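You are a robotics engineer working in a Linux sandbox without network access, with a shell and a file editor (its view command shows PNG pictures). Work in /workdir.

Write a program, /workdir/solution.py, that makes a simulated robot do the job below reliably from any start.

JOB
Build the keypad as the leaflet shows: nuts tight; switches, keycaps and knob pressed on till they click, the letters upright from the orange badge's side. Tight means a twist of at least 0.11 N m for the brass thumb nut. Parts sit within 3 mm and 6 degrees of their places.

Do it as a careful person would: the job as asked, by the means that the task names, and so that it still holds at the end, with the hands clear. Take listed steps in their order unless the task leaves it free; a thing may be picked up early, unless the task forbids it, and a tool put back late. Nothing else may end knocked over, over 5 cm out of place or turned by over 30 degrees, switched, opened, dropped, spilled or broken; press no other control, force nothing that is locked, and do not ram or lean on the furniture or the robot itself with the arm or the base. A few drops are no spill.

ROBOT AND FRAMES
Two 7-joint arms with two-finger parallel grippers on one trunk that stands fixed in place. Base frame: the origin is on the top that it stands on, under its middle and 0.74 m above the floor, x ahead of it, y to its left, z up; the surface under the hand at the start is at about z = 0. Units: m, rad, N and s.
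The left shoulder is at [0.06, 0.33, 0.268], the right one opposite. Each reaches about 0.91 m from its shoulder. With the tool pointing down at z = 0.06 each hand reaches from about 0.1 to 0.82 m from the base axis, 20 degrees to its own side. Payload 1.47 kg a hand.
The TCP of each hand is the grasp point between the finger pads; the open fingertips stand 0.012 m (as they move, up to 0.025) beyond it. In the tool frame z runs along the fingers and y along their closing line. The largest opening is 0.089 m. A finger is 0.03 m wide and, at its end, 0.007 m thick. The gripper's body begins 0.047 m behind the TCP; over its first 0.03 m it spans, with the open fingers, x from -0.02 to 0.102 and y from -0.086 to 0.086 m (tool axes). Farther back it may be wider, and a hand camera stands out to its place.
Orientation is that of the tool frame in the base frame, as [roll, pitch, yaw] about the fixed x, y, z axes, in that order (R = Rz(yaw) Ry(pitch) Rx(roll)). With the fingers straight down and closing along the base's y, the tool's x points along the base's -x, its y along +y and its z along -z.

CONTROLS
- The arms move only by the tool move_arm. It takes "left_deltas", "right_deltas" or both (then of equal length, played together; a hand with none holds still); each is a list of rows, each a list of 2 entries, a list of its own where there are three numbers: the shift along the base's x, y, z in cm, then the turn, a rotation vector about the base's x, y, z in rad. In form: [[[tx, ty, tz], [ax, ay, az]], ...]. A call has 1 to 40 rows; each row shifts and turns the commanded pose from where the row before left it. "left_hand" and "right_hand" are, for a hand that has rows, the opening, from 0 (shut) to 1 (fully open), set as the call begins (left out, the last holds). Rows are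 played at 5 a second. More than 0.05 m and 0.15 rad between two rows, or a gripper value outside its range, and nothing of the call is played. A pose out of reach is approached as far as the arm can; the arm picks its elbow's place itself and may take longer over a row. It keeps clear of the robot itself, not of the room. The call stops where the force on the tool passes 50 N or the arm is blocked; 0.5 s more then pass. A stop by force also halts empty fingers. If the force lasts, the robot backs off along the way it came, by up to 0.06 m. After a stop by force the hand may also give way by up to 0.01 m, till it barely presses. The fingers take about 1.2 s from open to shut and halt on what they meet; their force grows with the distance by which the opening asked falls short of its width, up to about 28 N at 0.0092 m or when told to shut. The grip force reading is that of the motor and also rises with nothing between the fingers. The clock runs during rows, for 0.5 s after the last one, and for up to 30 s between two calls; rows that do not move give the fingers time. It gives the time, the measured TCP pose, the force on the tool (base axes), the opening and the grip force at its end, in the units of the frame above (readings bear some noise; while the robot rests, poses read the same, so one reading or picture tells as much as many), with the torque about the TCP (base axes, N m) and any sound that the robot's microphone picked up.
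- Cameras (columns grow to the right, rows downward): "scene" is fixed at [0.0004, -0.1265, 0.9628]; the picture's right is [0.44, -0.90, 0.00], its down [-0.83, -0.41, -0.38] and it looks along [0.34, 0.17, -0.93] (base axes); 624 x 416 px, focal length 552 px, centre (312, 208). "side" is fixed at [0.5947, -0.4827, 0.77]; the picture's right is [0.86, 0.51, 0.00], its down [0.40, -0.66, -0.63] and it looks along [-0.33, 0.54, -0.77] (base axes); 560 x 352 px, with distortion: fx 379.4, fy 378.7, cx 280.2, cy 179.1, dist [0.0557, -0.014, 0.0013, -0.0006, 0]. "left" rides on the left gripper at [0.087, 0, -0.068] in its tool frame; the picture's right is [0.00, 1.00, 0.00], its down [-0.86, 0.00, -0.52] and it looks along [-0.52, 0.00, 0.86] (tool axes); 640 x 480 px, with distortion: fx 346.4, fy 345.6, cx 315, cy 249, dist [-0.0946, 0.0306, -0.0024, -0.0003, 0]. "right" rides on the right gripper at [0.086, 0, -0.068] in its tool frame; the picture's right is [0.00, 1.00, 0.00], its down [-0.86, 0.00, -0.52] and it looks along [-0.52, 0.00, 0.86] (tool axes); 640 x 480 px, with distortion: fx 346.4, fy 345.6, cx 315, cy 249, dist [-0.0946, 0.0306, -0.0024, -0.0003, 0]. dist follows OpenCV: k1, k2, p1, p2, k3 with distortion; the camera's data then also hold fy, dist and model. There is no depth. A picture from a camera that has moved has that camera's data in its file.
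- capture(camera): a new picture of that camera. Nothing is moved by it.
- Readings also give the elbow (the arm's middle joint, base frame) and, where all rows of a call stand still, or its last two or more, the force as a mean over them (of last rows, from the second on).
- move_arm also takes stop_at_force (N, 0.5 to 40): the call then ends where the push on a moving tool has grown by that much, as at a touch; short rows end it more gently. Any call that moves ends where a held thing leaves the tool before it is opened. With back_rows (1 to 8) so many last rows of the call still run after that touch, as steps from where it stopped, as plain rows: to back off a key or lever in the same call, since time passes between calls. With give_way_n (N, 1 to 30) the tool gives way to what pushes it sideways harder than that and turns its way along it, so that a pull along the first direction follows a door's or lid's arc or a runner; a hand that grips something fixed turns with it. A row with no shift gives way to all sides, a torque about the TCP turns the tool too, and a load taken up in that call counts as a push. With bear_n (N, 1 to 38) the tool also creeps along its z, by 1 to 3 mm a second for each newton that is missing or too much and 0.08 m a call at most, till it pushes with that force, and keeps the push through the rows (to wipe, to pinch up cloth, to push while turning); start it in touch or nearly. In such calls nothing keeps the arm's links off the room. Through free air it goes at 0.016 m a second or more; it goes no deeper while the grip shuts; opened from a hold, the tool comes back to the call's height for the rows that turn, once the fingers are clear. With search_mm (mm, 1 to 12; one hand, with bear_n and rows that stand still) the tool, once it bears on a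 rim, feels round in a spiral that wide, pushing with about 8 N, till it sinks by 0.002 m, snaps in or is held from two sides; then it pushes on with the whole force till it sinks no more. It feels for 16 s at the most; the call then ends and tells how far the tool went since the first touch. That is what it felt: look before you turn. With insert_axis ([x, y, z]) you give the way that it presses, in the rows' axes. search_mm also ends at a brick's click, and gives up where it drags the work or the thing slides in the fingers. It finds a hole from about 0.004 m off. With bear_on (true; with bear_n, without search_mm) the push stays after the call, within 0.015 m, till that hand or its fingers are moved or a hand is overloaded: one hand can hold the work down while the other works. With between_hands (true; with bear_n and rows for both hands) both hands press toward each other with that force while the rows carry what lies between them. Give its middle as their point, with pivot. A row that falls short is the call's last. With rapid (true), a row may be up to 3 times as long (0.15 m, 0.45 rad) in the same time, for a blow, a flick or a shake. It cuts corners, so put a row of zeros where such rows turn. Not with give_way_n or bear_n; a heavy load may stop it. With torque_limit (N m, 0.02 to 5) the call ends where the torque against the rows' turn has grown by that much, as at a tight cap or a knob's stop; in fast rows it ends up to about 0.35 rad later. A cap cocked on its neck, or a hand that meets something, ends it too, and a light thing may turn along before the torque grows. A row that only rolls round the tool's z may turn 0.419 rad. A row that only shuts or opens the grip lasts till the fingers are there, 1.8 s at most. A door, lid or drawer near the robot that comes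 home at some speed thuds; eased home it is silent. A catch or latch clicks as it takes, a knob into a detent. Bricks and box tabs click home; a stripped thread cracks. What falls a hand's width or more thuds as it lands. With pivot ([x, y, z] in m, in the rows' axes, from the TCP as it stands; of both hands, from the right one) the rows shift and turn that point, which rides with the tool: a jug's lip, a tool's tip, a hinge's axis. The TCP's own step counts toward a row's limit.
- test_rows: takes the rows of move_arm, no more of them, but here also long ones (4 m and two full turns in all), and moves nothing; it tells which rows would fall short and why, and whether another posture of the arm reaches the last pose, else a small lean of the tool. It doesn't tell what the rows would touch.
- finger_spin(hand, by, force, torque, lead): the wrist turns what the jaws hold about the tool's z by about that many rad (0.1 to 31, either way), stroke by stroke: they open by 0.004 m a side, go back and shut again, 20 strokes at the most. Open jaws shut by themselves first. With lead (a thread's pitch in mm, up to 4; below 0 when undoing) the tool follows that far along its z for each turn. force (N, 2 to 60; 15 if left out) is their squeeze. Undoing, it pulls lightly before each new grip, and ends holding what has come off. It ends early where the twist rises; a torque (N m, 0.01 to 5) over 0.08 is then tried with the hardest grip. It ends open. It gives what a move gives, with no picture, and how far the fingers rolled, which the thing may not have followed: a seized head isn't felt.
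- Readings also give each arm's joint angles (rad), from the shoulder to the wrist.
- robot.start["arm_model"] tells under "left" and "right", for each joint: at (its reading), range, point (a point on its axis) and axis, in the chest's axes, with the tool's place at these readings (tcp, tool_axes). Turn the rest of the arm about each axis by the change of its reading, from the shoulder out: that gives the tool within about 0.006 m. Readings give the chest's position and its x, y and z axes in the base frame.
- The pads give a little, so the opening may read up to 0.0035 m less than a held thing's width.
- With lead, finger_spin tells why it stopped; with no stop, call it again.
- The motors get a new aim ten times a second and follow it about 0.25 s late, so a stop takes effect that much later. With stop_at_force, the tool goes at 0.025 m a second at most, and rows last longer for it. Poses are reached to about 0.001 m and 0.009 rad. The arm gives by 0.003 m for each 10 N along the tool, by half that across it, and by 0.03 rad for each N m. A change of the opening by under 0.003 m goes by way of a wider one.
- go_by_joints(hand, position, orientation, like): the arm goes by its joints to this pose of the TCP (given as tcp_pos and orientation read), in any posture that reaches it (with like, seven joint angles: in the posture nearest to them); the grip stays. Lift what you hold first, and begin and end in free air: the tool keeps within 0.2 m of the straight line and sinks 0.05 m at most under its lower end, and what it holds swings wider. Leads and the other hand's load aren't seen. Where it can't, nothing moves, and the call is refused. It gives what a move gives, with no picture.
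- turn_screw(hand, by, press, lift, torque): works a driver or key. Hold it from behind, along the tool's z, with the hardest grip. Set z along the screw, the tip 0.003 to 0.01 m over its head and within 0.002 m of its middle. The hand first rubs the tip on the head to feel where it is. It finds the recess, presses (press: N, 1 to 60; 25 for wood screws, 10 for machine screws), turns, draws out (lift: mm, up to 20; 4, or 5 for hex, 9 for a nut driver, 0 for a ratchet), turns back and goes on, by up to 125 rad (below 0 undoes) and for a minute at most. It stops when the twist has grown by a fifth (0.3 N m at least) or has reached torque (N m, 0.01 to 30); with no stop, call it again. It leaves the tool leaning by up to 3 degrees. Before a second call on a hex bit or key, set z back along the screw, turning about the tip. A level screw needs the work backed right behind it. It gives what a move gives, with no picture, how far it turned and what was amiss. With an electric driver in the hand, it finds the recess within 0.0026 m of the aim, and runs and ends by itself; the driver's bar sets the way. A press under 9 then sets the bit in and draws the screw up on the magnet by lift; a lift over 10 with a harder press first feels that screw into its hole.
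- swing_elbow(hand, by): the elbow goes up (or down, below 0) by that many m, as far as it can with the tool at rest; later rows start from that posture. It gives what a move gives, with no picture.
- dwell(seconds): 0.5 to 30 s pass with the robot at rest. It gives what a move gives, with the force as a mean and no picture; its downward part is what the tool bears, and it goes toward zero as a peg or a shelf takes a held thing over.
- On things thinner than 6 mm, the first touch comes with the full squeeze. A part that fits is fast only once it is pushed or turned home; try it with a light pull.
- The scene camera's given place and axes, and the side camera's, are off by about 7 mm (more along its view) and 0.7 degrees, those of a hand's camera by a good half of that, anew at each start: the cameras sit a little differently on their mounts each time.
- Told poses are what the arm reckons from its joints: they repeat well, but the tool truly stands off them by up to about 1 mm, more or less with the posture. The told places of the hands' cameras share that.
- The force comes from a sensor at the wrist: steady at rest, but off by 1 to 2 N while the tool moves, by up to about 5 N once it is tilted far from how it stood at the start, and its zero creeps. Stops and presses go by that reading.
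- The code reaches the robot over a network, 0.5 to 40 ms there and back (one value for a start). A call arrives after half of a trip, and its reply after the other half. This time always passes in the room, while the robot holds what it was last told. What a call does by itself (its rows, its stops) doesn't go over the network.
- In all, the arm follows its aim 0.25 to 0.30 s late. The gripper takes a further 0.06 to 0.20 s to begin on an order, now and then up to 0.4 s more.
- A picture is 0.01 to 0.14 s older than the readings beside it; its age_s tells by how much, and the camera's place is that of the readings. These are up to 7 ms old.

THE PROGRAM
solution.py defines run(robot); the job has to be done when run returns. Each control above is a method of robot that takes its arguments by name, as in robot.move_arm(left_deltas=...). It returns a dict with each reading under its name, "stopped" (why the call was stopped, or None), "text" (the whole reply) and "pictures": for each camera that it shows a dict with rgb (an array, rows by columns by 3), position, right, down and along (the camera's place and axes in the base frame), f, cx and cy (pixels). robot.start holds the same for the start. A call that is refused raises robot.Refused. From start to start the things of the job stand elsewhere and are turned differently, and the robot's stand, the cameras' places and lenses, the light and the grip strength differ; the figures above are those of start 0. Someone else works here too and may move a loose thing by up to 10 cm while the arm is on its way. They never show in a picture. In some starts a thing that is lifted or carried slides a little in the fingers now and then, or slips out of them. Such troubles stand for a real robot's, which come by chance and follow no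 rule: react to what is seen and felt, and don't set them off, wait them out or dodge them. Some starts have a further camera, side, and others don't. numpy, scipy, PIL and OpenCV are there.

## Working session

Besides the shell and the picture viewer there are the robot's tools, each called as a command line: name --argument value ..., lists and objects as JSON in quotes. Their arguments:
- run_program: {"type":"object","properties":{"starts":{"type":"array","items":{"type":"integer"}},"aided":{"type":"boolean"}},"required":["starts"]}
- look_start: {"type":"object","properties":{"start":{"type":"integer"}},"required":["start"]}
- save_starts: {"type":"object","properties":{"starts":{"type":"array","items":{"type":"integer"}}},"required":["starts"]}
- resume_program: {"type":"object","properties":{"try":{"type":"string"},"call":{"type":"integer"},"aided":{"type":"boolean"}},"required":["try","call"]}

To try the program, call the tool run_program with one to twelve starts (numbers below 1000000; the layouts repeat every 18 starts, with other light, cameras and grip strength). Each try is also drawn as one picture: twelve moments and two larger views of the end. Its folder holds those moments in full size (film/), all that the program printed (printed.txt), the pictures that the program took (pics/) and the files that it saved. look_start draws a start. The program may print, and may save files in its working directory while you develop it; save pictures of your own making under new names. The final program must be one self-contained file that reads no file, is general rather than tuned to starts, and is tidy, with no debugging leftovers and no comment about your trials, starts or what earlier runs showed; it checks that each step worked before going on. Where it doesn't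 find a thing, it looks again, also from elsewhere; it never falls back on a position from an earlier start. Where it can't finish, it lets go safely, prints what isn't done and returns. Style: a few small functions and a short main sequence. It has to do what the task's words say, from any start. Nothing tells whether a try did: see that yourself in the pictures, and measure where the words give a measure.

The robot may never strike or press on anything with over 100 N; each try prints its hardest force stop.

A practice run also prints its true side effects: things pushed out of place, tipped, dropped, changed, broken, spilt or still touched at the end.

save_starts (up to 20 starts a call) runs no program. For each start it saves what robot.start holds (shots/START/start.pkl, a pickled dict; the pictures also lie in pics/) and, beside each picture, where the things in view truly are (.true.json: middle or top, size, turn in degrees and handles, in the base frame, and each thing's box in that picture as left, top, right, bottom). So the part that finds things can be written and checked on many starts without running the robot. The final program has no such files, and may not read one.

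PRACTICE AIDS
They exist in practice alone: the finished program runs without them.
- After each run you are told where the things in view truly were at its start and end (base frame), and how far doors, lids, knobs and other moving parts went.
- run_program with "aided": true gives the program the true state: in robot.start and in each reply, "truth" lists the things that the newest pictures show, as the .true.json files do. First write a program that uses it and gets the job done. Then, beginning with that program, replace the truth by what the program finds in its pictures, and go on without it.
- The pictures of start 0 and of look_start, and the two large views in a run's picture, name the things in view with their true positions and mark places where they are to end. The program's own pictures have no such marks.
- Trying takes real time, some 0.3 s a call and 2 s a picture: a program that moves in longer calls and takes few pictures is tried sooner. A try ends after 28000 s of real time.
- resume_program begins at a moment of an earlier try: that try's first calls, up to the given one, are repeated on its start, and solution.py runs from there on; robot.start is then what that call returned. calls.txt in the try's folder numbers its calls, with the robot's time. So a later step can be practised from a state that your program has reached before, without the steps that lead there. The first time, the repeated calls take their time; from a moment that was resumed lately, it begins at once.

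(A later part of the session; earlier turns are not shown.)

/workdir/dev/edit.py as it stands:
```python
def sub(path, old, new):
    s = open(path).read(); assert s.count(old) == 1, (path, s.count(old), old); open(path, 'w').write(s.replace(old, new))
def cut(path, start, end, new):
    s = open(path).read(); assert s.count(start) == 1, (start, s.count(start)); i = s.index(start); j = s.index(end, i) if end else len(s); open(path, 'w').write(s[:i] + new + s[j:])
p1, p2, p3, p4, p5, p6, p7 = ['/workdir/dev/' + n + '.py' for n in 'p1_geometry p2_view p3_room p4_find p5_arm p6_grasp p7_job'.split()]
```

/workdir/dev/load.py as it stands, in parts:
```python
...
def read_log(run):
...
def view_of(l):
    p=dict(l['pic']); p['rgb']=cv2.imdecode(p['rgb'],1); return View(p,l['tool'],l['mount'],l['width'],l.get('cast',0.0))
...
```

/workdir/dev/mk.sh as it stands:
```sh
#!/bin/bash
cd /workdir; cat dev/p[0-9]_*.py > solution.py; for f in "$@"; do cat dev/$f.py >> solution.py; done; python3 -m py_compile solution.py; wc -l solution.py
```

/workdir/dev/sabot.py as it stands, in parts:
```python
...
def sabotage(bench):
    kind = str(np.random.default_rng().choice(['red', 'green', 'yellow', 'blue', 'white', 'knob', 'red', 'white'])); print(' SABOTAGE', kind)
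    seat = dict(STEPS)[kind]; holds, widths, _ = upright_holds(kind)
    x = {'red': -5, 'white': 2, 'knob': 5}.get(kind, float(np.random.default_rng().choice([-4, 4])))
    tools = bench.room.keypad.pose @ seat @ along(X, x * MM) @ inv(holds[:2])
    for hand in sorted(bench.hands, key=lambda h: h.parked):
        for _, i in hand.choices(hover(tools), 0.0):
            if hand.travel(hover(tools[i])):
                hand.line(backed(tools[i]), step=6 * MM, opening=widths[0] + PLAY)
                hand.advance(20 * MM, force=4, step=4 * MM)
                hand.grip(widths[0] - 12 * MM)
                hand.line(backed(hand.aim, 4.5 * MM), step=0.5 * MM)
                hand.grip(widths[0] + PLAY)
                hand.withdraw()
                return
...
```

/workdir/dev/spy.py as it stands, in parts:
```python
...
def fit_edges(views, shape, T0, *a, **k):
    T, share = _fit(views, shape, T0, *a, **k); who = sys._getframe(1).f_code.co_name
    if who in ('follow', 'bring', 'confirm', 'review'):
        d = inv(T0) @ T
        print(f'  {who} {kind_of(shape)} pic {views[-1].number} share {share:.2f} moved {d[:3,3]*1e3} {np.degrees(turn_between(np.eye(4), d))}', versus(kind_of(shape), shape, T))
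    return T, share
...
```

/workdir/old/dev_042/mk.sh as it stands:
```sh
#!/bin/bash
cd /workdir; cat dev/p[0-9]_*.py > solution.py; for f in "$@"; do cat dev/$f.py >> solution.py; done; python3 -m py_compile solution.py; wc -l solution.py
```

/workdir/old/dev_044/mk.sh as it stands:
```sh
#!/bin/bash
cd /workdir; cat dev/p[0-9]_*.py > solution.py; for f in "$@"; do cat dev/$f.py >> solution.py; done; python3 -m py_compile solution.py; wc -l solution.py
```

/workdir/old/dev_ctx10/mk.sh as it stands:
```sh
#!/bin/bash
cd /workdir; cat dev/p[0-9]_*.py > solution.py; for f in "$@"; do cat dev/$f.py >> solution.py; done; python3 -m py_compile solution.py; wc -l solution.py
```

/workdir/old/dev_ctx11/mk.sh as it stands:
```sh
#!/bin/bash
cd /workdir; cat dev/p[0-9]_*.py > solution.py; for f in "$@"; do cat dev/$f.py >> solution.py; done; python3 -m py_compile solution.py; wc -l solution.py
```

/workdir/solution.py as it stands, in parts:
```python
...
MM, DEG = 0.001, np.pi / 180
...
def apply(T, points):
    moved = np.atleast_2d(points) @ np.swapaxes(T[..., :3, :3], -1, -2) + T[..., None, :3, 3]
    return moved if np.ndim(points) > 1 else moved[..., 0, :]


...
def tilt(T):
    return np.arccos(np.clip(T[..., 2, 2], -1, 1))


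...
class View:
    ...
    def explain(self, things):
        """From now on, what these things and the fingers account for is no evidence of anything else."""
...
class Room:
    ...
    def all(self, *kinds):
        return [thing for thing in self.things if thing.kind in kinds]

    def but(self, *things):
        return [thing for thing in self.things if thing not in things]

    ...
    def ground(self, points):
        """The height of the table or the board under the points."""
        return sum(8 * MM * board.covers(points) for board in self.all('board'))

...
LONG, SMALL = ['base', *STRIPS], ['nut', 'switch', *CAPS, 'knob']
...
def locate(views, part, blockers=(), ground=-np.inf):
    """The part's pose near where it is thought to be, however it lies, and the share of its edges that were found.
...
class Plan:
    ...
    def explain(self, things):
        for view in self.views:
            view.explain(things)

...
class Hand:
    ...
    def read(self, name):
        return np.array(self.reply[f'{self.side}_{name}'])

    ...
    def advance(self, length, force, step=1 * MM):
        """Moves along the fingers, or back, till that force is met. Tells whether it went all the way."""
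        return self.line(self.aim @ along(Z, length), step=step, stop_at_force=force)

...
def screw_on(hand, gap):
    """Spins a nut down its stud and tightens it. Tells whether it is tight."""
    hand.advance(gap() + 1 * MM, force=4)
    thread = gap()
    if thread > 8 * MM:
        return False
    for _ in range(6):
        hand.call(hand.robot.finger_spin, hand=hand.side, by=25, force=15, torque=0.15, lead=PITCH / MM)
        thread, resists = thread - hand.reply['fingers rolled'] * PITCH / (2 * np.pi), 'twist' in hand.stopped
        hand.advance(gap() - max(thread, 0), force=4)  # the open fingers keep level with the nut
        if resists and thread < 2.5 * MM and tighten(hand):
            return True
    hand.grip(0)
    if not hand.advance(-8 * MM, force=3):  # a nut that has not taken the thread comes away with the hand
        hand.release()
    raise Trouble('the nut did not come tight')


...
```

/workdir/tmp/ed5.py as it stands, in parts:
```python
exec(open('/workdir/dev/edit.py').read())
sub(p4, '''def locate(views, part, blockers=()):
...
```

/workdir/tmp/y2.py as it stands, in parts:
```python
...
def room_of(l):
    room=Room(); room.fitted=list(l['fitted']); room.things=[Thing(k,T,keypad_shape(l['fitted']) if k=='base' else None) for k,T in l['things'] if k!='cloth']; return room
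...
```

```bash
cd /workdir; python3 - <<'EOF'
exec(open('/workdir/dev/edit.py').read())
sub(p7, '''    if not hand.advance(-8 * MM, force=3):  # a nut that has not taken the thread comes away with the hand
''', '''    if resists or not hand.advance(-8 * MM, force=3):  # a nut that has not taken the thread comes away with the hand
''')
EOF
dev/mk.sh; cat > tmp/n2.py <<'EOF'
exec(open('/workdir/tmp/y2.py').read().split("if __name__")[0])
import glob,re,os
for d in sys.argv[1:]:
    r=os.path.basename(d)
    if not os.path.exists(d+'/log.pkl'): continue
    L=read_log(r); seen=set()
    for m in re.finditer(r'inspect nut pic (\d+) share \S+ col \S+ \[\s*(\S+)\s+(\S+)\s+(\S+?)\s*\].*true tilt (\S+)',open(d+'/out.txt').read()):
        a=int(m[1])-1; at=np.array([float(m[2]),float(m[3]),0])*MM
        if a+1>=len(L) or L[a]['tag']!='look_at': continue
        V=[view_of(l) for l in L[a:a+2]]; room=room_of(L[a])
        if not room.all('nut'): continue
        part=min(room.all('nut'),key=lambda p:norm(p.centre-at))
        for v in V: v.explain(room.but(part))
        bl=room.all(*LONG); g=room.ground(apply(part.pose,part.shape.skin)).min()
        T1,s1=locate(V,part,bl,g)
        low=(g-apply(T1,part.shape.skin)[:,2].min())*1e3
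        print(r,a,'true',m[5],'new',round(tilt(T1)/DEG),'sunk %.1f share %.2f'%(low,s1),'  <<<<' if abs(tilt(T1)/DEG-float(m[5]))>8 else '',flush=True)
EOF
ls -d runs/04[015]_* runs/03[89]* > tmp/dirs.txt; wc -l tmp/dirs.txt; export OMP_NUM_THREADS=1; (timeout 280 python3 tmp/n2.py $(awk 'NR%2==0' tmp/dirs.txt | tac) > tmp/o1.txt 2>&1 &  timeout 280 python3 tmp/n2.py $(awk 'NR%2==1' tmp/dirs.txt | tac) > tmp/o2.txt 2>&1; wait); cat tmp/o1.txt tmp/o2.txt | wc -l; grep -h '<<<\|Error' tmp/o1.txt tmp/o2.txt; cat tmp/o1.txt tmp/o2.txt | awk '$4>20' ; cat tmp/o1.txt tmp/o2.txt | sort -k8 -n | tail -5; cp old/solution_044_clean.py solution.py
```

```text
1657 solution.py
39 tmp/dirs.txt
30
045_start251 72 true 180 new 0 sunk -18.0 share 0.77   <<<<
045_start251 86 true 180 new 0 sunk -18.3 share 0.68   <<<<
045_start251 92 true 180 new 0 sunk -19.1 share 0.64   <<<<
045_start251 65 true 180 new 178 sunk 1.1 share 0.63 
045_start251 72 true 180 new 0 sunk -18.0 share 0.77   <<<<
045_start251 86 true 180 new 0 sunk -18.3 share 0.68   <<<<
045_start251 92 true 180 new 0 sunk -19.1 share 0.64   <<<<
038_start155 85 true 0 new 0 sunk 0.6 share 0.86 
045_start235 42 true 0 new 0 sunk 0.8 share 0.85 
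045_start247 44 true 0 new 0 sunk 0.9 share 0.73 
045_start247 37 true 0 new 0 sunk 1.0 share 0.71 
045_start251 65 true 180 new 178 sunk 1.1 share 0.63 
```

```bash
cd /workdir; sed -i "s/, 'knob', 'red', 'white'\]))/, 'red', 'white']))/" dev/sabot.py; sed -i "s/if who in ('follow', 'bring', 'confirm', 'review')/if who in ('follow', 'bring', 'confirm')/" dev/spy.py; dev/mk.sh spy sabot; df -h /workdir | tail -1
```

```text
1770 solution.py
/dev/vda        252G   16G   67G  19% /
```

run_program --starts '[251,252,253,254]' --aided true

```text
start 251: the program ran to its end; ended at 1461 s after 684 calls; force stops 0; side effects: none; picture: runs/046_start251/film.png
truly, at the start (base frame, m): keypad base middle [0.265, 0.0, 0.022], turned -90.0 degrees; foam strip middle [0.363, 0.07, 0.019], turned -90.0 degrees; keypad circuit board middle [0.344, -0.134, 0.026], turned -90.0 degrees; switch plate middle [0.285, 0.238, 0.02], turned 0.0 degrees; brass thumb nut middle [0.156, 0.357, 0.006], turned 138.0 degrees; brass thumb nut middle [0.122, -0.007, 0.006], turned 6.0 degrees; key switch middle [0.21, 0.157, 0.016], turned -94.0 degrees; key switch middle [0.212, -0.056, 0.016], turned -173.0 degrees; key switch middle [0.169, -0.26, 0.016], turned -18.0 degrees; key switch middle [0.102, -0.095, 0.008], turned 60.0 degrees; key switch middle [0.446, -0.236, 0.008], turned 67.0 degrees; red keycap middle [0.356, -0.356, 0.006], turned 57.0 degrees; green keycap middle [0.207, 0.042, 0.014], turned 49.0 degrees; yellow keycap middle [0.06, -0.117, 0.006], turned -41.0 degrees; blue keycap middle [0.144, 0.123, 0.012], turned -122.0 degrees; white keycap middle [0.391, -0.311, 0.006], turned -71.0 degrees
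truly, at the end (base frame, m): keypad base middle [0.263, 0.001, 0.022], turned -91.0 degrees; foam strip middle [0.263, 0.001, 0.021], turned -91.0 degrees; keypad circuit board middle [0.264, 0.001, 0.033], turned -92.0 degrees; switch plate middle [0.263, 0.001, 0.027], turned -92.0 degrees; brass thumb nut middle [0.269, -0.086, 0.035], turned -137.0 degrees; brass thumb nut middle [0.272, 0.088, 0.035], turned 19.0 degrees; key switch middle [0.265, 0.059, 0.033], turned -92.0 degrees; key switch middle [0.264, 0.038, 0.033], turned -1.0 degrees; key switch middle [0.263, -0.004, 0.033], turned -2.0 degrees; key switch middle [0.264, 0.017, 0.033], turned 88.0 degrees; key switch middle [0.263, -0.025, 0.033], turned 178.0 degrees; red keycap middle [0.265, 0.059, 0.043], turned -92.0 degrees; green keycap middle [0.264, 0.038, 0.043], turned -92.0 degrees; yellow keycap middle [0.264, 0.017, 0.043], turned -92.0 degrees; blue keycap middle [0.263, -0.004, 0.043], turned -90.0 degrees; white keycap middle [0.263, -0.025, 0.043], turned -92.0 degrees

start 252: the program ran to its end; ended at 1054 s after 476 calls; force stops 0; side effects: none; picture: runs/046_start252/film.png
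truly, at the start (base frame, m): keypad base middle [0.315, 0.05, 0.022], turned -90.0 degrees; foam strip middle [0.413, 0.12, 0.019], turned -90.0 degrees; keypad circuit board middle [0.234, -0.191, 0.018], turned 1.0 degrees; switch plate middle [0.335, 0.288, 0.02], turned 0.0 degrees; brass thumb nut middle [0.419, -0.02, 0.014], turned -96.0 degrees; brass thumb nut middle [0.263, 0.384, 0.006], turned 135.0 degrees; key switch middle [0.234, 0.054, 0.016], turned 123.0 degrees; key switch middle [0.269, 0.065, 0.016], turned 92.0 degrees; key switch middle [0.261, -0.139, 0.016], turned -160.0 degrees; key switch middle [0.397, -0.17, 0.016], turned 176.0 degrees; key switch middle [0.348, -0.081, 0.016], turned -16.0 degrees; red keycap middle [0.128, 0.092, 0.006], turned 30.0 degrees; green keycap middle [0.49, -0.207, 0.006], turned 161.0 degrees; yellow keycap middle [0.168, 0.017, 0.006], turned -139.0 degrees; blue keycap middle [0.237, -0.011, 0.014], turned -90.0 degrees; white keycap middle [0.21, -0.142, 0.014], turned 117.0 degrees
truly, at the end (base frame, m): keypad base middle [0.314, 0.051, 0.022], turned -91.0 degrees; foam strip middle [0.314, 0.051, 0.021], turned -91.0 degrees; keypad circuit board middle [0.315, 0.05, 0.033], turned -91.0 degrees; switch plate middle [0.314, 0.05, 0.027], turned -91.0 degrees; brass thumb nut middle [0.322, 0.138, 0.035], turned -73.0 degrees; brass thumb nut middle [0.32, -0.036, 0.035], turned 161.0 degrees; key switch middle [0.315, 0.087, 0.033], turned -1.0 degrees; key switch middle [0.315, 0.108, 0.033], turned 179.0 degrees; key switch middle [0.314, 0.045, 0.033], turned -91.0 degrees; key switch middle [0.314, 0.024, 0.033], turned 179.0 degrees; key switch middle [0.314, 0.066, 0.033], turned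 89.0 degrees; red keycap middle [0.315, 0.108, 0.043], turned -91.0 degrees; green keycap middle [0.315, 0.087, 0.043], turned -91.0 degrees; yellow keycap middle [0.314, 0.066, 0.043], turned -90.0 degrees; blue keycap middle [0.314, 0.045, 0.043], turned -91.0 degrees; white keycap middle [0.314, 0.024, 0.043], turned -91.0 degrees

start 253: the program ran to its end; ended at 1813 s after 871 calls; force stops 0; side effects: none; picture: runs/046_start253/film.png
truly, at the start (base frame, m): keypad base middle [0.271, -0.022, 0.022], turned -159.0 degrees; foam strip middle [0.413, 0.12, 0.019], turned -90.0 degrees; keypad circuit board middle [0.413, -0.1, 0.027], turned -90.0 degrees; switch plate middle [0.335, 0.288, 0.02], turned 0.0 degrees; brass thumb nut middle [0.147, 0.194, 0.006], turned 110.0 degrees; brass thumb nut middle [0.235, 0.215, 0.014], turned 73.0 degrees; key switch middle [0.18, 0.274, 0.007], turned 159.0 degrees; key switch middle [0.135, 0.081, 0.008], turned -162.0 degrees; key switch middle [0.151, 0.352, 0.008], turned 106.0 degrees; key switch middle [0.255, -0.3, 0.008], turned 19.0 degrees; key switch middle [0.324, -0.159, 0.016], turned 18.0 degrees; red keycap middle [0.193, -0.157, 0.011], turned 125.0 degrees; green keycap middle [0.259, 0.077, 0.014], turned -16.0 degrees; yellow keycap middle [0.132, -0.19, 0.006], turned -134.0 degrees; blue keycap middle [0.256, -0.212, 0.014], turned -123.0 degrees; white keycap middle [0.294, -0.294, 0.006], turned 95.0 degrees
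truly, at the end (base frame, m): keypad base middle [0.329, 0.001, 0.022], turned -90.0 degrees; foam strip middle [0.33, 0.002, 0.021], turned -90.0 degrees; keypad circuit board middle [0.329, 0.001, 0.033], turned -90.0 degrees; switch plate middle [0.329, 0.001, 0.027], turned -90.0 degrees; brass thumb nut middle [0.336, -0.086, 0.035], turned 106.0 degrees; brass thumb nut middle [0.336, 0.088, 0.035], turned 92.0 degrees; key switch middle [0.126, 0.298, 0.007], turned 160.0 degrees; key switch middle [0.329, 0.059, 0.033], turned -90.0 degrees; key switch middle [0.329, -0.004, 0.033], turned -90.0 degrees; key switch middle [0.329, 0.017, 0.033], turned 0.0 degrees; key switch middle [0.329, 0.038, 0.033], turned 90.0 degrees; red keycap middle [0.192, -0.157, 0.011], turned 124.0 degrees; green keycap middle [0.259, 0.077, 0.014], turned -16.0 degrees; yellow keycap middle [0.132, -0.19, 0.006], turned -134.0 degrees; blue keycap middle [0.256, -0.212, 0.014], turned -123.0 degrees; white keycap middle [0.294, -0.294, 0.006], turned 95.0 degrees

start 254: the program ran to its end; ended at 1240 s after 570 calls; force stops 0; side effects: none; picture: runs/046_start254/film.png
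truly, at the start (base frame, m): keypad base middle [0.315, 0.05, 0.022], turned -90.0 degrees; foam strip middle [0.413, 0.12, 0.019], turned -90.0 degrees; keypad circuit board middle [0.347, -0.11, 0.018], turned 3.0 degrees; switch plate middle [0.335, 0.288, 0.02], turned 0.0 degrees; brass thumb nut middle [0.193, -0.087, 0.008], turned -83.0 degrees; brass thumb nut middle [0.166, 0.045, 0.006], turned -21.0 degrees; key switch middle [0.205, 0.358, 0.008], turned -32.0 degrees; key switch middle [0.451, 0.372, 0.008], turned 69.0 degrees; key switch middle [0.256, -0.197, 0.016], turned -149.0 degrees; key switch middle [0.166, -0.243, 0.008], turned 25.0 degrees; key switch middle [0.169, 0.22, 0.008], turned -117.0 degrees; red keycap middle [0.15, -0.102, 0.006], turned -124.0 degrees; green keycap middle [0.271, -0.158, 0.014], turned 122.0 degrees; yellow keycap middle [0.185, -0.009, 0.006], turned 106.0 degrees; blue keycap middle [0.122, 0.195, 0.006], turned 47.0 degrees; white keycap middle [0.206, 0.058, 0.014], turned 58.0 degrees
truly, at the end (base frame, m): keypad base middle [0.313, 0.05, 0.022], turned -91.0 degrees; foam strip middle [0.313, 0.05, 0.021], turned -91.0 degrees; keypad circuit board middle [0.313, 0.05, 0.033], turned -91.0 degrees; switch plate middle [0.313, 0.05, 0.027], turned -91.0 degrees; brass thumb nut middle [0.319, -0.037, 0.035], turned -109.0 degrees; brass thumb nut middle [0.321, 0.137, 0.035], turned 33.0 degrees; key switch middle [0.313, 0.066, 0.033], turned 179.0 degrees; key switch middle [0.312, 0.024, 0.033], turned 179.0 degrees; key switch middle [0.313, 0.087, 0.033], turned 89.0 degrees; key switch middle [0.313, 0.045, 0.033], turned -1.0 degrees; key switch middle [0.313, 0.108, 0.033], turned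 -91.0 degrees; red keycap middle [0.313, 0.108, 0.043], turned -91.0 degrees; green keycap middle [0.313, 0.087, 0.043], turned -89.0 degrees; yellow keycap middle [0.313, 0.066, 0.043], turned -90.0 degrees; blue keycap middle [0.313, 0.045, 0.043], turned -91.0 degrees; white keycap middle [0.312, 0.024, 0.043], turned -91.0 degrees
```

```bash
cd /workdir; cp old/solution_044_clean.py solution.py; for s in 251 252 254; do echo == $s; grep -h "TRUE\|SABOT\|PUSH\|Setback\|built\|Not done" runs/046_start$s/out.txt | cut -c1-170; done; echo; grep -v "^    #" runs/046_start253/out.txt | awk '/STEP switch/{n++} n>=4' | cut -c1-190 | head -120
```

```text
== 251
Setback: the fingers do not get down to the circuit.
Setback: the plate has slipped out of the fingers.
Setback: the nut has slipped out of the fingers.
 TRUE after review red 43.0/-92/0 green 43.0/-92/0 yellow 43.0/-92/0 blue 43.0/-90/0 white 43.0/-92/0
 SABOTAGE red
 TRUE before push red 45.0/-92/0 green 43.0/-92/0 yellow 43.0/-92/0 blue 43.0/-90/0 white 43.0/-92/0
 PUSH red
Setback: keycaps not seen to sit home: red.
 TRUE after repair red 43.0/-92/0 green 43.0/-92/0 yellow 43.0/-92/0 blue 43.0/-90/0 white 43.0/-92/0
The keypad is built.
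== 252
 TRUE after review red 43.0/-91/0 green 43.0/-91/0 yellow 43.0/-91/0 blue 43.0/-91/0 white 43.0/-91/0
 SABOTAGE blue
 TRUE before push red 43.0/-91/0 green 43.0/-91/0 yellow 45.0/-90/0 blue 45.0/-91/0 white 43.0/-91/0
 PUSH yellow
 TRUE before push red 43.0/-91/0 green 43.0/-91/0 yellow 43.0/-90/0 blue 45.0/-91/0 white 43.0/-91/0
 PUSH blue
Setback: keycaps not seen to sit home: yellow, blue.
 TRUE after repair red 43.0/-91/0 green 43.0/-91/0 yellow 43.0/-90/0 blue 43.0/-91/0 white 43.0/-91/0
The keypad is built.
== 254
 TRUE after review red 43.0/-91/0 green 43.0/-89/0 yellow 43.0/-91/0 blue 43.0/-91/0 white 43.0/-91/0
 SABOTAGE yellow
 TRUE before push red 43.0/-91/0 green 43.0/-89/0 yellow 45.0/-90/0 blue 45.0/-91/0 white 43.0/-91/0
 PUSH yellow
 TRUE before push red 43.0/-91/0 green 43.0/-89/0 yellow 43.0/-90/0 blue 45.0/-91/0 white 43.0/-91/0
 PUSH blue
Setback: keycaps not seen to sit home: yellow, blue.
 TRUE after repair red 43.0/-91/0 green 43.0/-89/0 yellow 43.0/-90/0 blue 43.0/-91/0 white 43.0/-91/0
The keypad is built.

== STEP switch call 338 t 1916
  inspect switch pic 93 share 0.90 col 0.70 [151.6 352.1   1.8] yaw 16.0 tilt 0.0 ERR [0.6 0.1 1.7] dy 0.0 true tilt 0
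 SHIFT switch [151.6 352.1   1.8] yaw 16.0 tilt 0.0
 GRASP switch left hold [ 9.5 -0.  28.4] w 14
  follow switch pic 94 share 0.85 moved [ 1.8  0.  -0.1] [0.  0.  0.2] ERR [2.3 0.6 1.6] dy 0.2 true tilt 0
  follow switch pic 95 share 0.74 moved [ 1.  -0.1 -0.2] [-0.  -0.   0.1] ERR [3.3 0.7 1.4] dy 0.4 true tilt 0
Setback: the switch has slipped out of the fingers.
 SURVEY base(330,0) white(294,-293) red(192,-156) green(258,79) blue(256,-211) knob(129,16) switch(295,93) yellow(133,-189) switch(541,526)
  inspect base pic 105 share 0.85 col 0.58 [328.8   1.3   8.6] yaw -90.0 tilt 0.2 ERR [-0.2  0.2 -0.1] dy -0.0 true tilt 0
  inspect switch pic 107 share 0.78 col 0.40 [300.9  92.9  16.5] yaw -89.2 tilt 101.6 ERR [-0.9 -0.3 -0.1] dy -0.2 true tilt 99
  inspect green pic 107 share 0.99 col 0.79 [258.8  76.6   7.6] yaw -16.1 tilt 0.0 ERR [-0.2 -0.4 -0.4] dy -0.1 true tilt 0
 SHIFT switch [300.9  92.9  16.5] yaw -89.2 tilt 101.6
 GRASP switch right hold [-4.3 -0.  27.3] w 14
  follow switch pic 108 share 0.95 moved [-0.7  0.  -0.3] [-0.  -0.  -1.2] ERR [-0.6  0.4 -0. ] dy 0.1 true tilt 99
  follow switch pic 109 share 0.82 moved [ 0.1  0.  -0.4] [ 0.  -0.   0.2] ERR [-0.2  0.3  0.1] dy 0.0 true tilt 99
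  inspect switch pic 111 share 0.85 col 0.65 [255.3  -9.3   8.3] yaw 91.5 tilt 0.1 ERR [ 0.3 -0.3  0.2] dy 0.5 true tilt 0
 GRASP switch right hold [-6.  -0.  29.8] w 14
  follow switch pic 112 share 0.87 moved [-0.3  0.5  0. ] [-0.   0.  -0.3] ERR [-0.1 -0.6  0.2] dy 0.2 true tilt 0
  follow switch pic 113 share 0.81 moved [ 0.3 -0.9  0. ] [-0.   0.  -0.2] ERR [ 0.8 -0.3  0.3] dy -0.0 true tilt 0
  bring switch pic 114 share 0.88 moved [ 0.  -0.1  0.4] [ 0.  -0.5 -0.3] ERR [-0.5  0.9 -0.1] dy -0.4 true tilt 0
 FASTEN press_on gap 10.1 -> -0.2 True
== STEP switch call 413 t 2102
  inspect switch pic 116 share 0.08 col 0.00 [539.2 524.   -1. ] yaw -11.3 tilt 0.0 ERR [413.2 226.   -0.1] dy 8.7 true tilt 99
Setback: the switch is not where it was seen.
 SURVEY base(329,1) white(294,-294) red(193,-157) green(258,78) knob(130,16) blue(256,-211) yellow(133,-189) switch(213,-157)
  inspect base pic 126 share 0.83 col 0.59 [328.6   1.1   8.6] yaw -89.9 tilt 0.1 ERR [-0.3  0.1 -0.1] dy 0.1 true tilt 0
  inspect switch pic 128 share 0.33 col 0.26 [ 211.2 -162.4    2.1] yaw 44.2 tilt 0.0 ERR [-117.8 -158.4  -23. ] dy 44.2 true tilt 0
Setback: the switch is not where it was seen.
 SURVEY base(329,1) white(294,-294) red(193,-156) green(260,77) blue(256,-211) knob(129,16) yellow(133,-188) switch(213,-192)
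  inspect base pic 138 share 0.80 col 0.62 [329.5   1.6   8.8] yaw -90.0 tilt 0.1 ERR [0.4 0.5 0.1] dy -0.0 true tilt 0
  inspect switch pic 140 share 0.35 col 0.24 [ 213.2 -193.7    3.7] yaw 89.8 tilt 0.0 ERR [-115.8 -189.7  -21.4] dy -0.2 true tilt 0
Setback: the switch is not where it was seen.
 SURVEY base(329,2) white(294,-294) red(192,-156) green(258,78) blue(255,-210) yellow(132,-188) knob(129,15) switch(213,-175)
  inspect base pic 150 share 0.82 col 0.50 [328.8   1.3   8.6] yaw -90.0 tilt 0.1 ERR [-0.2  0.3 -0.1] dy 0.0 true tilt 0
  inspect switch pic 152 share 0.41 col 0.27 [ 210.9 -174.8   -0.9] yaw 83.4 tilt 24.6 ERR [-115.7 -173.1  -26.7] dy -6.6 true tilt 0
Setback: the switch is not where it was seen.
 SURVEY base(329,1) white(295,-294) red(193,-156) green(260,77) blue(256,-211) knob(129,15) yellow(133,-189) switch(458,535)
  inspect base pic 162 share 0.82 col 0.64 [329.2   1.1   9.2] yaw -89.8 tilt 0.5 ERR [0.3 0.1 0.5] dy 0.2 true tilt 0
  inspect switch pic 164 share 0.42 col 0.06 [457.6 539.7   3.6] yaw 55.2 tilt 0.0 ERR [331.6 241.7   4.5] dy -14.8 true tilt 99
Setback: the switch is not where it was seen.
 SURVEY base(329,1) white(294,-293) red(193,-156) green(259,77) blue(255,-210) knob(130,16) yellow(132,-190) switch(541,524)
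  inspect base pic 174 share 0.77 col 0.61 [328.5   0.5   7.8] yaw -89.6 tilt 0.2 ERR [-0.4 -0.5 -0.9] dy 0.4 true tilt 0
  inspect switch pic 176 share 0.15 col 0.05 [523.5 518.5  -0.6] yaw 94.2 tilt 74.7 ERR [404.4 217.3  -5.5] dy 24.2 true tilt 99
Setback: the switch is not where it was seen.
 SURVEY base(329,1) white(294,-294) red(193,-157) knob(130,16) green(259,79) blue(256,-211) yellow(133,-189) switch(208,-165)
  inspect base pic 186 share 0.81 col 0.56 [328.9   1.3   8.4] yaw -89.9 tilt 0.2 ERR [-0.1  0.3 -0.3] dy 0.1 true tilt 0
  inspect switch pic 188 share 0.37 col 0.29 [ 211.7 -160.2    0.6] yaw 90.4 tilt 0.0 ERR [-117.3 -156.2  -24.5] dy 0.4 true tilt 0
Setback: the switch is not where it was seen.
 SURVEY base(329,1) white(294,-294) red(193,-157) blue(256,-211) green(258,79) yellow(133,-188) knob(129,16) switch(213,-157)
  inspect base pic 198 share 0.82 col 0.64 [329.7   1.1   9.2] yaw -89.9 tilt 0.2 ERR [0.6 0.2 0.5] dy 0.1 true tilt 0
  inspect switch pic 200 share 0.34 col 0.37 [ 210.8 -153.2   -1.7] yaw 87.1 tilt 21.5 ERR [-115.8 -150.6  -27.4] dy -2.9 true tilt 0
Setback: the switch is not where it was seen.
 SURVEY base(330,1) white(295,-294) red(193,-156) green(259,79) blue(256,-211) knob(130,16) yellow(133,-188) switch(213,-203)
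  inspect base pic 210 share 0.83 col 0.61 [328.8   1.4   7.9] yaw -90.0 tilt 0.2 ERR [-0.1  0.4 -0.8] dy 0.0 true tilt 0
  inspect switch pic 212 share 0.30 col 0.24 [ 212.9 -204.     3.2] yaw 89.9 tilt 0.0 ERR [-116.1 -200.   -21.9] dy -0.1 true tilt 0
Setback: the switch is not where it was seen.
 SURVEY base(329,1) white(294,-294) red(193,-157) knob(130,16) blue(256,-211) green(261,76) yellow(133,-188) switch(444,539)
  inspect base pic 222 share 0.79 col 0.62 [329.2   1.8   8. ] yaw -89.9 tilt 0.3 ERR [ 0.2  0.7 -0.7] dy 0.1 true tilt 0
  inspect switch pic 224 share 0.41 col -0.02 [468.1 526.7   9.2] yaw 154.5 tilt 69.3 ERR [344.9 235.6   5. ] dy -5.5 true tilt 99
Setback: the switch is not where it was seen.
 SURVEY base(329,2) white(294,-294) red(192,-157) green(260,77) blue(256,-211) knob(129,15) yellow(133,-188)
  inspect base pic 234 share 0.81 col 0.61 [328.8   1.4   8.2] yaw -89.8 tilt 0.2 ERR [-0.2  0.4 -0.5] dy 0.2 true tilt 0
Setback: no switch is to be seen.
 SURVEY base(329,1) white(294,-294) red(193,-156) green(260,77) blue(256,-211) knob(129,16) yellow(132,-188)
  inspect base pic 244 share 0.83 col 0.63 [329.6   1.2   9. ] yaw -89.9 tilt 0.1 ERR [0.6 0.2 0.3] dy 0.1 true tilt 0
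Setback: no switch is to be seen.
 SURVEY base(330,1) white(294,-294) red(192,-158) green(259,79) blue(256,-211) knob(130,16) yellow(132,-188)
  inspect base pic 254 share 0.79 col 0.66 [328.6   1.2   8.2] yaw -89.8 tilt 0.3 ERR [-0.3  0.2 -0.5] dy 0.2 true tilt 0
Setback: no switch is to be seen.
 SURVEY base(329,1) white(294,-294) red(192,-157) green(259,79) knob(130,16) blue(256,-211) yellow(132,-190)
  inspect base pic 264 share 0.78 col 0.60 [329.6   1.2   9.1] yaw -89.9 tilt 0.4 ERR [0.5 0.2 0.4] dy 0.1 true tilt 0
Setback: no switch is to be seen.
 SURVEY base(329,1) white(294,-294) red(193,-156) green(259,79) knob(130,16) blue(256,-211) yellow(133,-189) switch(212,-178)
  inspect base pic 274 share 0.84 col 0.70 [328.9   1.4   7.9] yaw -89.8 tilt 0.1 ERR [-0.   0.4 -0.8] dy 0.2 true tilt 0
  inspect switch pic 276 share 0.47 col 0.38 [ 213.2 -183.3   -4.4] yaw -0.1 tilt 0.1 ERR [-115.8 -179.3  -29.5] dy -0.1 true tilt 0
Setback: the switch is not where it was seen.
 SURVEY base(329,1) white(294,-294) blue(256,-211) red(192,-156) green(259,78) knob(129,16) yellow(285,-454)
  inspect base pic 286 share 0.82 col 0.63 [329.7   1.8   8.5] yaw -90.0 tilt 0.2 ERR [ 0.7  0.7 -0.2] dy 0.0 true tilt 0
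Setback: no switch is to be seen.
 SURVEY base(330,2) white(294,-294) red(193,-156) green(259,78) blue(256,-211) knob(129,16) yellow(133,-188)
  inspect base pic 296 share 0.79 col 0.67 [328.9   1.2   8.4] yaw -89.9 tilt 0.1 ERR [-0.   0.2 -0.3] dy 0.1 true tilt 0
Setback: no switch is to be seen.
 SURVEY base(329,1) white(294,-293) red(193,-156) green(260,77) blue(256,-211) knob(130,16) yellow(284,-452) switch(126,299)
  inspect base pic 306 share 0.75 col 0.63 [329.7   1.3   9.4] yaw -89.9 tilt 0.2 ERR [0.6 0.3 0.7] dy 0.1 true tilt 0
  inspect switch pic 308 share 0.67 col 0.18 [129.6 304.9  10.1] yaw -30.3 tilt 98.9 ERR [-0.4  0.2  1.9] dy -10.3 true tilt 99
 SHIFT switch [129.6 304.9  10.1] yaw -30.3 tilt 98.9
Setback: the switch cannot be taken hold of.
 SURVEY base(330,1) white(293,-294) red(193,-156) green(258,78) blue(256,-211) knob(129,15) yellow(132,-189)
  inspect base pic 318 share 0.82 col 0.60 [328.7   1.1   8.5] yaw -89.8 tilt 0.3 ERR [-0.2  0.1 -0.2] dy 0.2 true tilt 0
Setback: no switch is to be seen.
 SURVEY base(329,1) white(294,-294) red(192,-157) green(260,79) knob(129,16) blue(255,-211) yellow(132,-188)
  inspect base pic 328 share 0.82 col 0.67 [329.7   1.4   9.1] yaw -89.9 tilt 0.1 ERR [0.7 0.4 0.4] dy 0.1 true tilt 0
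Setback: no switch is to be seen.
Not done: still to be fitted are switch, red, green, yellow, blue, white, knob
END calls 871 t 3423 cpu 236 MB 276
```

```bash
cd /workdir; tail -qn1 runs/046_start25?/out.txt; tail -qn1 runs/045_*/out.txt; uptime; ps aux --sort=-%cpu | head -5 | cut -c1-150; grep "STEP" runs/046_start253/out.txt; grep "STEP" runs/046_start254/out.txt | head -8; grep -A22 "inspect switch pic 93" runs/046_start253/out.txt | cut -c1-220; ls -l --time-style=full-iso runs/044_*/printed.txt | awk '{print $7,$9}'
```

```text
END calls 684 t 3002 cpu 107 MB 250
END calls 476 t 2414 cpu 80 MB 246
END calls 871 t 3423 cpu 236 MB 276
END calls 570 t 2726 cpu 86 MB 245
END calls 606 t 2411 cpu 89 MB 248
END calls 509 t 2150 cpu 66 MB 247
END calls 610 t 2582 cpu 87 MB 247
END calls 582 t 2379 cpu 88 MB 250
END calls 569 t 2179 cpu 75 MB 246
END calls 502 t 2309 cpu 81 MB 246
END calls 647 t 2431 cpu 114 MB 249
END calls 370 t 4109 cpu 54 MB 250
 06:54:44 up 21:10,  0 users,  load average: 0.15, 0.15, 0.16
USER       PID %CPU %MEM    VSZ   RSS TTY      STAT START   TIME COMMAND
root     13103  0.6  0.0      0     0 ?        I    Dec23   2:41 [kdamond.0]
root         1  0.4  0.3  67300 14856 ?        S<Ll Dec23   5:20 /process_api --firecracker-init --addr 0.0.0.0:2024 --max-ws-buffer-size 32768 --bloc
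root     17569  0.0  0.0      0     0 ?        I    06:36   0:00 [kworker/1:2-cgroup_pidlist_destroy]
== STEP foam call 2 t 5
== STEP circuit call 77 t 170
== STEP plate call 102 t 220
== STEP nut call 126 t 296
== STEP nut call 160 t 968
== STEP switch call 216 t 1551
== STEP switch call 242 t 1619
== STEP switch call 263 t 1686
== STEP switch call 338 t 1916
== STEP switch call 413 t 2102
== STEP foam call 2 t 3
== STEP circuit call 61 t 136
== STEP plate call 88 t 216
== STEP nut call 115 t 348
== STEP nut call 148 t 1144
== STEP switch call 204 t 1625
== STEP switch call 244 t 1737
== STEP switch call 265 t 1797
  inspect switch pic 93 share 0.90 col 0.70 [151.6 352.1   1.8] yaw 16.0 tilt 0.0 ERR [0.6 0.1 1.7] dy 0.0 true tilt 0
 SHIFT switch [151.6 352.1   1.8] yaw 16.0 tilt 0.0
    #345 go l [239.8 350.8  99.7] y-252 l1  F[ 0.3 -0.2  0.2] Tz -0.03 w 88.7 q [-0.17, -0.44, -0.02, 2.84, 0.06, 1.17, -1.48] t 830/1935/53  
    #346 go l [175.1 358.1  75.1] y-164 l-35  F[0.2 0.  0.1] Tz 0.0 w 88.7 q [-0.26, -0.39, 0.0, 2.92, 0.01, 1.21, 0.01] t 833/1938/53  
 GRASP switch left hold [ 9.5 -0.  28.4] w 14
  follow switch pic 94 share 0.85 moved [ 1.8  0.  -0.1] [0.  0.  0.2] ERR [2.3 0.6 1.6] dy 0.2 true tilt 0
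    #348 mo l [172.1 358.2  47.2] y-164 l-35 _hand=0.242 F[ 0.7 -0.2  0.1] Tz -0.02 w 21.1 q [-0.26, -0.27, -0.0, 2.95, 0.01, 1.08, 0.01] t 834/1941/53  
    #349 mo l [162.2 354.8  30.6] y-164 l-35 force=4 F[0.7 0.1 0.4] Tz 0.0 w 21.1 q [-0.26, -0.23, -0.0, 2.99, 0.01, 1.0, 0.01] t 836/1944/53  
  follow switch pic 95 share 0.74 moved [ 1.  -0.1 -0.2] [-0.  -0.   0.1] ERR [3.3 0.7 1.4] dy 0.4 true tilt 0
    #351 mo l [162.2 354.8  30.7] y-164 l-35 _hand=0.028 F[ 0.7 -0.2  0.6] Tz -0.02 w 15.5 q [-0.26, -0.23, -0.0, 2.99, 0.01, 1.0, 0.01] t 837/1946/54  
    #352 mo l [177.3 359.6  75.5] y-164 l-35 force=7 F[ 0.4 -0.3  0. ] Tz -0.03 w 15.5 q [-0.26, -0.37, -0.0, 2.91, 0.01, 1.21, 0.01] t 840/1950/54  
    #353 go l [274.7 187.2  74.5] y-142 l-35  F[ 0.8  0.2 -0.2] Tz -0.03 w 2.5 q [0.32, -0.1, -0.08, 2.68, 0.52, 1.04, 0.52] t 842/1953/54 stopped (left hand): the held thing left the tool; the commanded pose is no 
Setback: the switch has slipped out of the fingers.
    #354 mo l [274.3 187.2  74.6] y-142 l-35 _hand=1.0 F[ 0.3  0.  -0.1] Tz -0.01 w 88.7 q [0.32, -0.1, -0.08, 2.69, 0.52, 1.04, 0.52] t 844/1954/54  
    #355 go l [300.4  83.6 270.2] y0 l0  F[ 0.3 -0.1 -0.3] Tz 0.0 w 88.7 q [0.81, -0.45, -0.01, 2.35, -0.0, 1.24, -2.34] t 848/1958/54  
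    #357 go l [309.5 298.2 269.3] y20 l0  F[ 0.5  0.1 -0.1] Tz 0.0 w 88.7 q [0.16, -0.81, -0.03, 2.58, -0.01, 1.37, -2.65] t 849/1961/54  
    #359 go l [280.9 352.2 269.9] y-180 l0  F[0.4 0.1 0.1] Tz 0.0 w 88.7 q [-0.11, -0.93, 0.0, 2.64, 0.0, 1.44, -0.1] t 853/1965/54  
    #361 go l [236.4 104.5 269.5] y-180 l0  F[ 0.2 -0.2  0.3] Tz 0.0 w 88.7 q [0.87, -0.67, 0.03, 2.5, 0.02, 1.31, 0.89] t 855/1969/54  
    #363 go l [270.2 400.5 459.6] y-90 l-0  F[ 0.2  0.1 -0.1] Tz 0.0 w 88.7 q [-0.33, -0.72, 0.0, 1.96, 0.01, 1.9, 1.24] t 858/1972/54  
    #364 go r [295.8 -89.7 269.7] y-0 l-0  F[-0.1 -0.2 -0.2] Tz 0.0 w 88.7 q [0.8, -0.48, -0.0, 2.37, -0.0, 1.25, -2.35] t 860/1973/54  
    #366 go r [ 293.7 -297.9  269.3] y-20 l-0  F[-0.1  0.2 -0.5] Tz -0.01 w 88.7 q [0.17, -0.88, -0.02, 2.61, -0.02, 1.4, -2.63] t 861/1976/54  
    #368 go r [ 276.5 -358.8  269.9] y-180 l0  F[ 0.   0.  -0.4] Tz -0.01 w 88.7 q [-0.13, -0.95, -0.01, 2.64, -0.0, 1.45, -0.13] t 865/1982/54  
    #370 go r [ 226.3 -100.9  269.9] y-180 l-0  F[-0.2 -0.4 -0.6] Tz 0.0 w 88.7 q [0.9, -0.68, 0.03, 2.51, 0.02, 1.31, 0.92] t 867/1985/54  
04:16:20.806251693 runs/044_start216/printed.txt
04:30:16.998291668 runs/044_start217/printed.txt
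04:18:04.490256649 runs/044_start219/printed.txt
04:19:07.066259641 runs/044_start220/printed.txt
04:23:35.958272496 runs/044_start222/printed.txt
04:17:35.654255271 runs/044_start223/printed.txt
04:21:15.042667327 runs/044_start224/printed.txt
04:19:21.798260345 runs/044_start229/printed.txt
04:21:28.910266422 runs/044_start230/printed.txt
04:19:13.894259967 runs/044_start231/printed.txt
04:22:12.378268500 runs/044_start232/printed.txt
04:23:41.970272783 runs/044_start233/printed.txt
```

```bash
cd /workdir; dev/mk.sh; cp solution.py old/solution_047_clean.py; rm -rf old/dev_047; cp -r dev old/dev_047; python3 -m pyflakes solution.py 2>/dev/null; grep -n "print(\|open(\|truth\|pickle\|SPY" solution.py; head -20 solution.py; python3 -c "
import solution, re
s=open('solution.py').read()
for n in set(re.findall(r'def (\w+)',s))|set(re.findall(r'^([A-Z_]{3,})\b',s,re.M)):
    if len(re.findall(r'\b'+n+r'\b',s))<2: print('unused',n)
"; ls -d runs/*_start2[6-9]? 2>/dev/null
```

```text
1657 solution.py
1631:                print(f'Setback: {trouble}.')
1652:        print('Not done: still to be fitted are', ', '.join(kind for kind, _ in STEPS[len(bench.room.fitted):]))
1654:        print('Not done: a keycap does not seem to sit home.')
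1656:        print('The keypad is built.')
"""Builds the shortcut keypad: foam, circuit board, plate, nuts, switches, keycaps and knob."""
import re
from functools import cached_property, lru_cache, partial
from itertools import product

import cv2
import numpy as np
from numpy.linalg import inv, norm
from scipy.spatial import ConvexHull
from scipy.spatial.transform import Rotation

MM, DEG = 0.001, np.pi / 180
X, Y, Z = np.eye(3)


class Trouble(Exception):
    """A step did not work out."""


# ------------------------------------------------------------------ poses (most take whole stacks)
```

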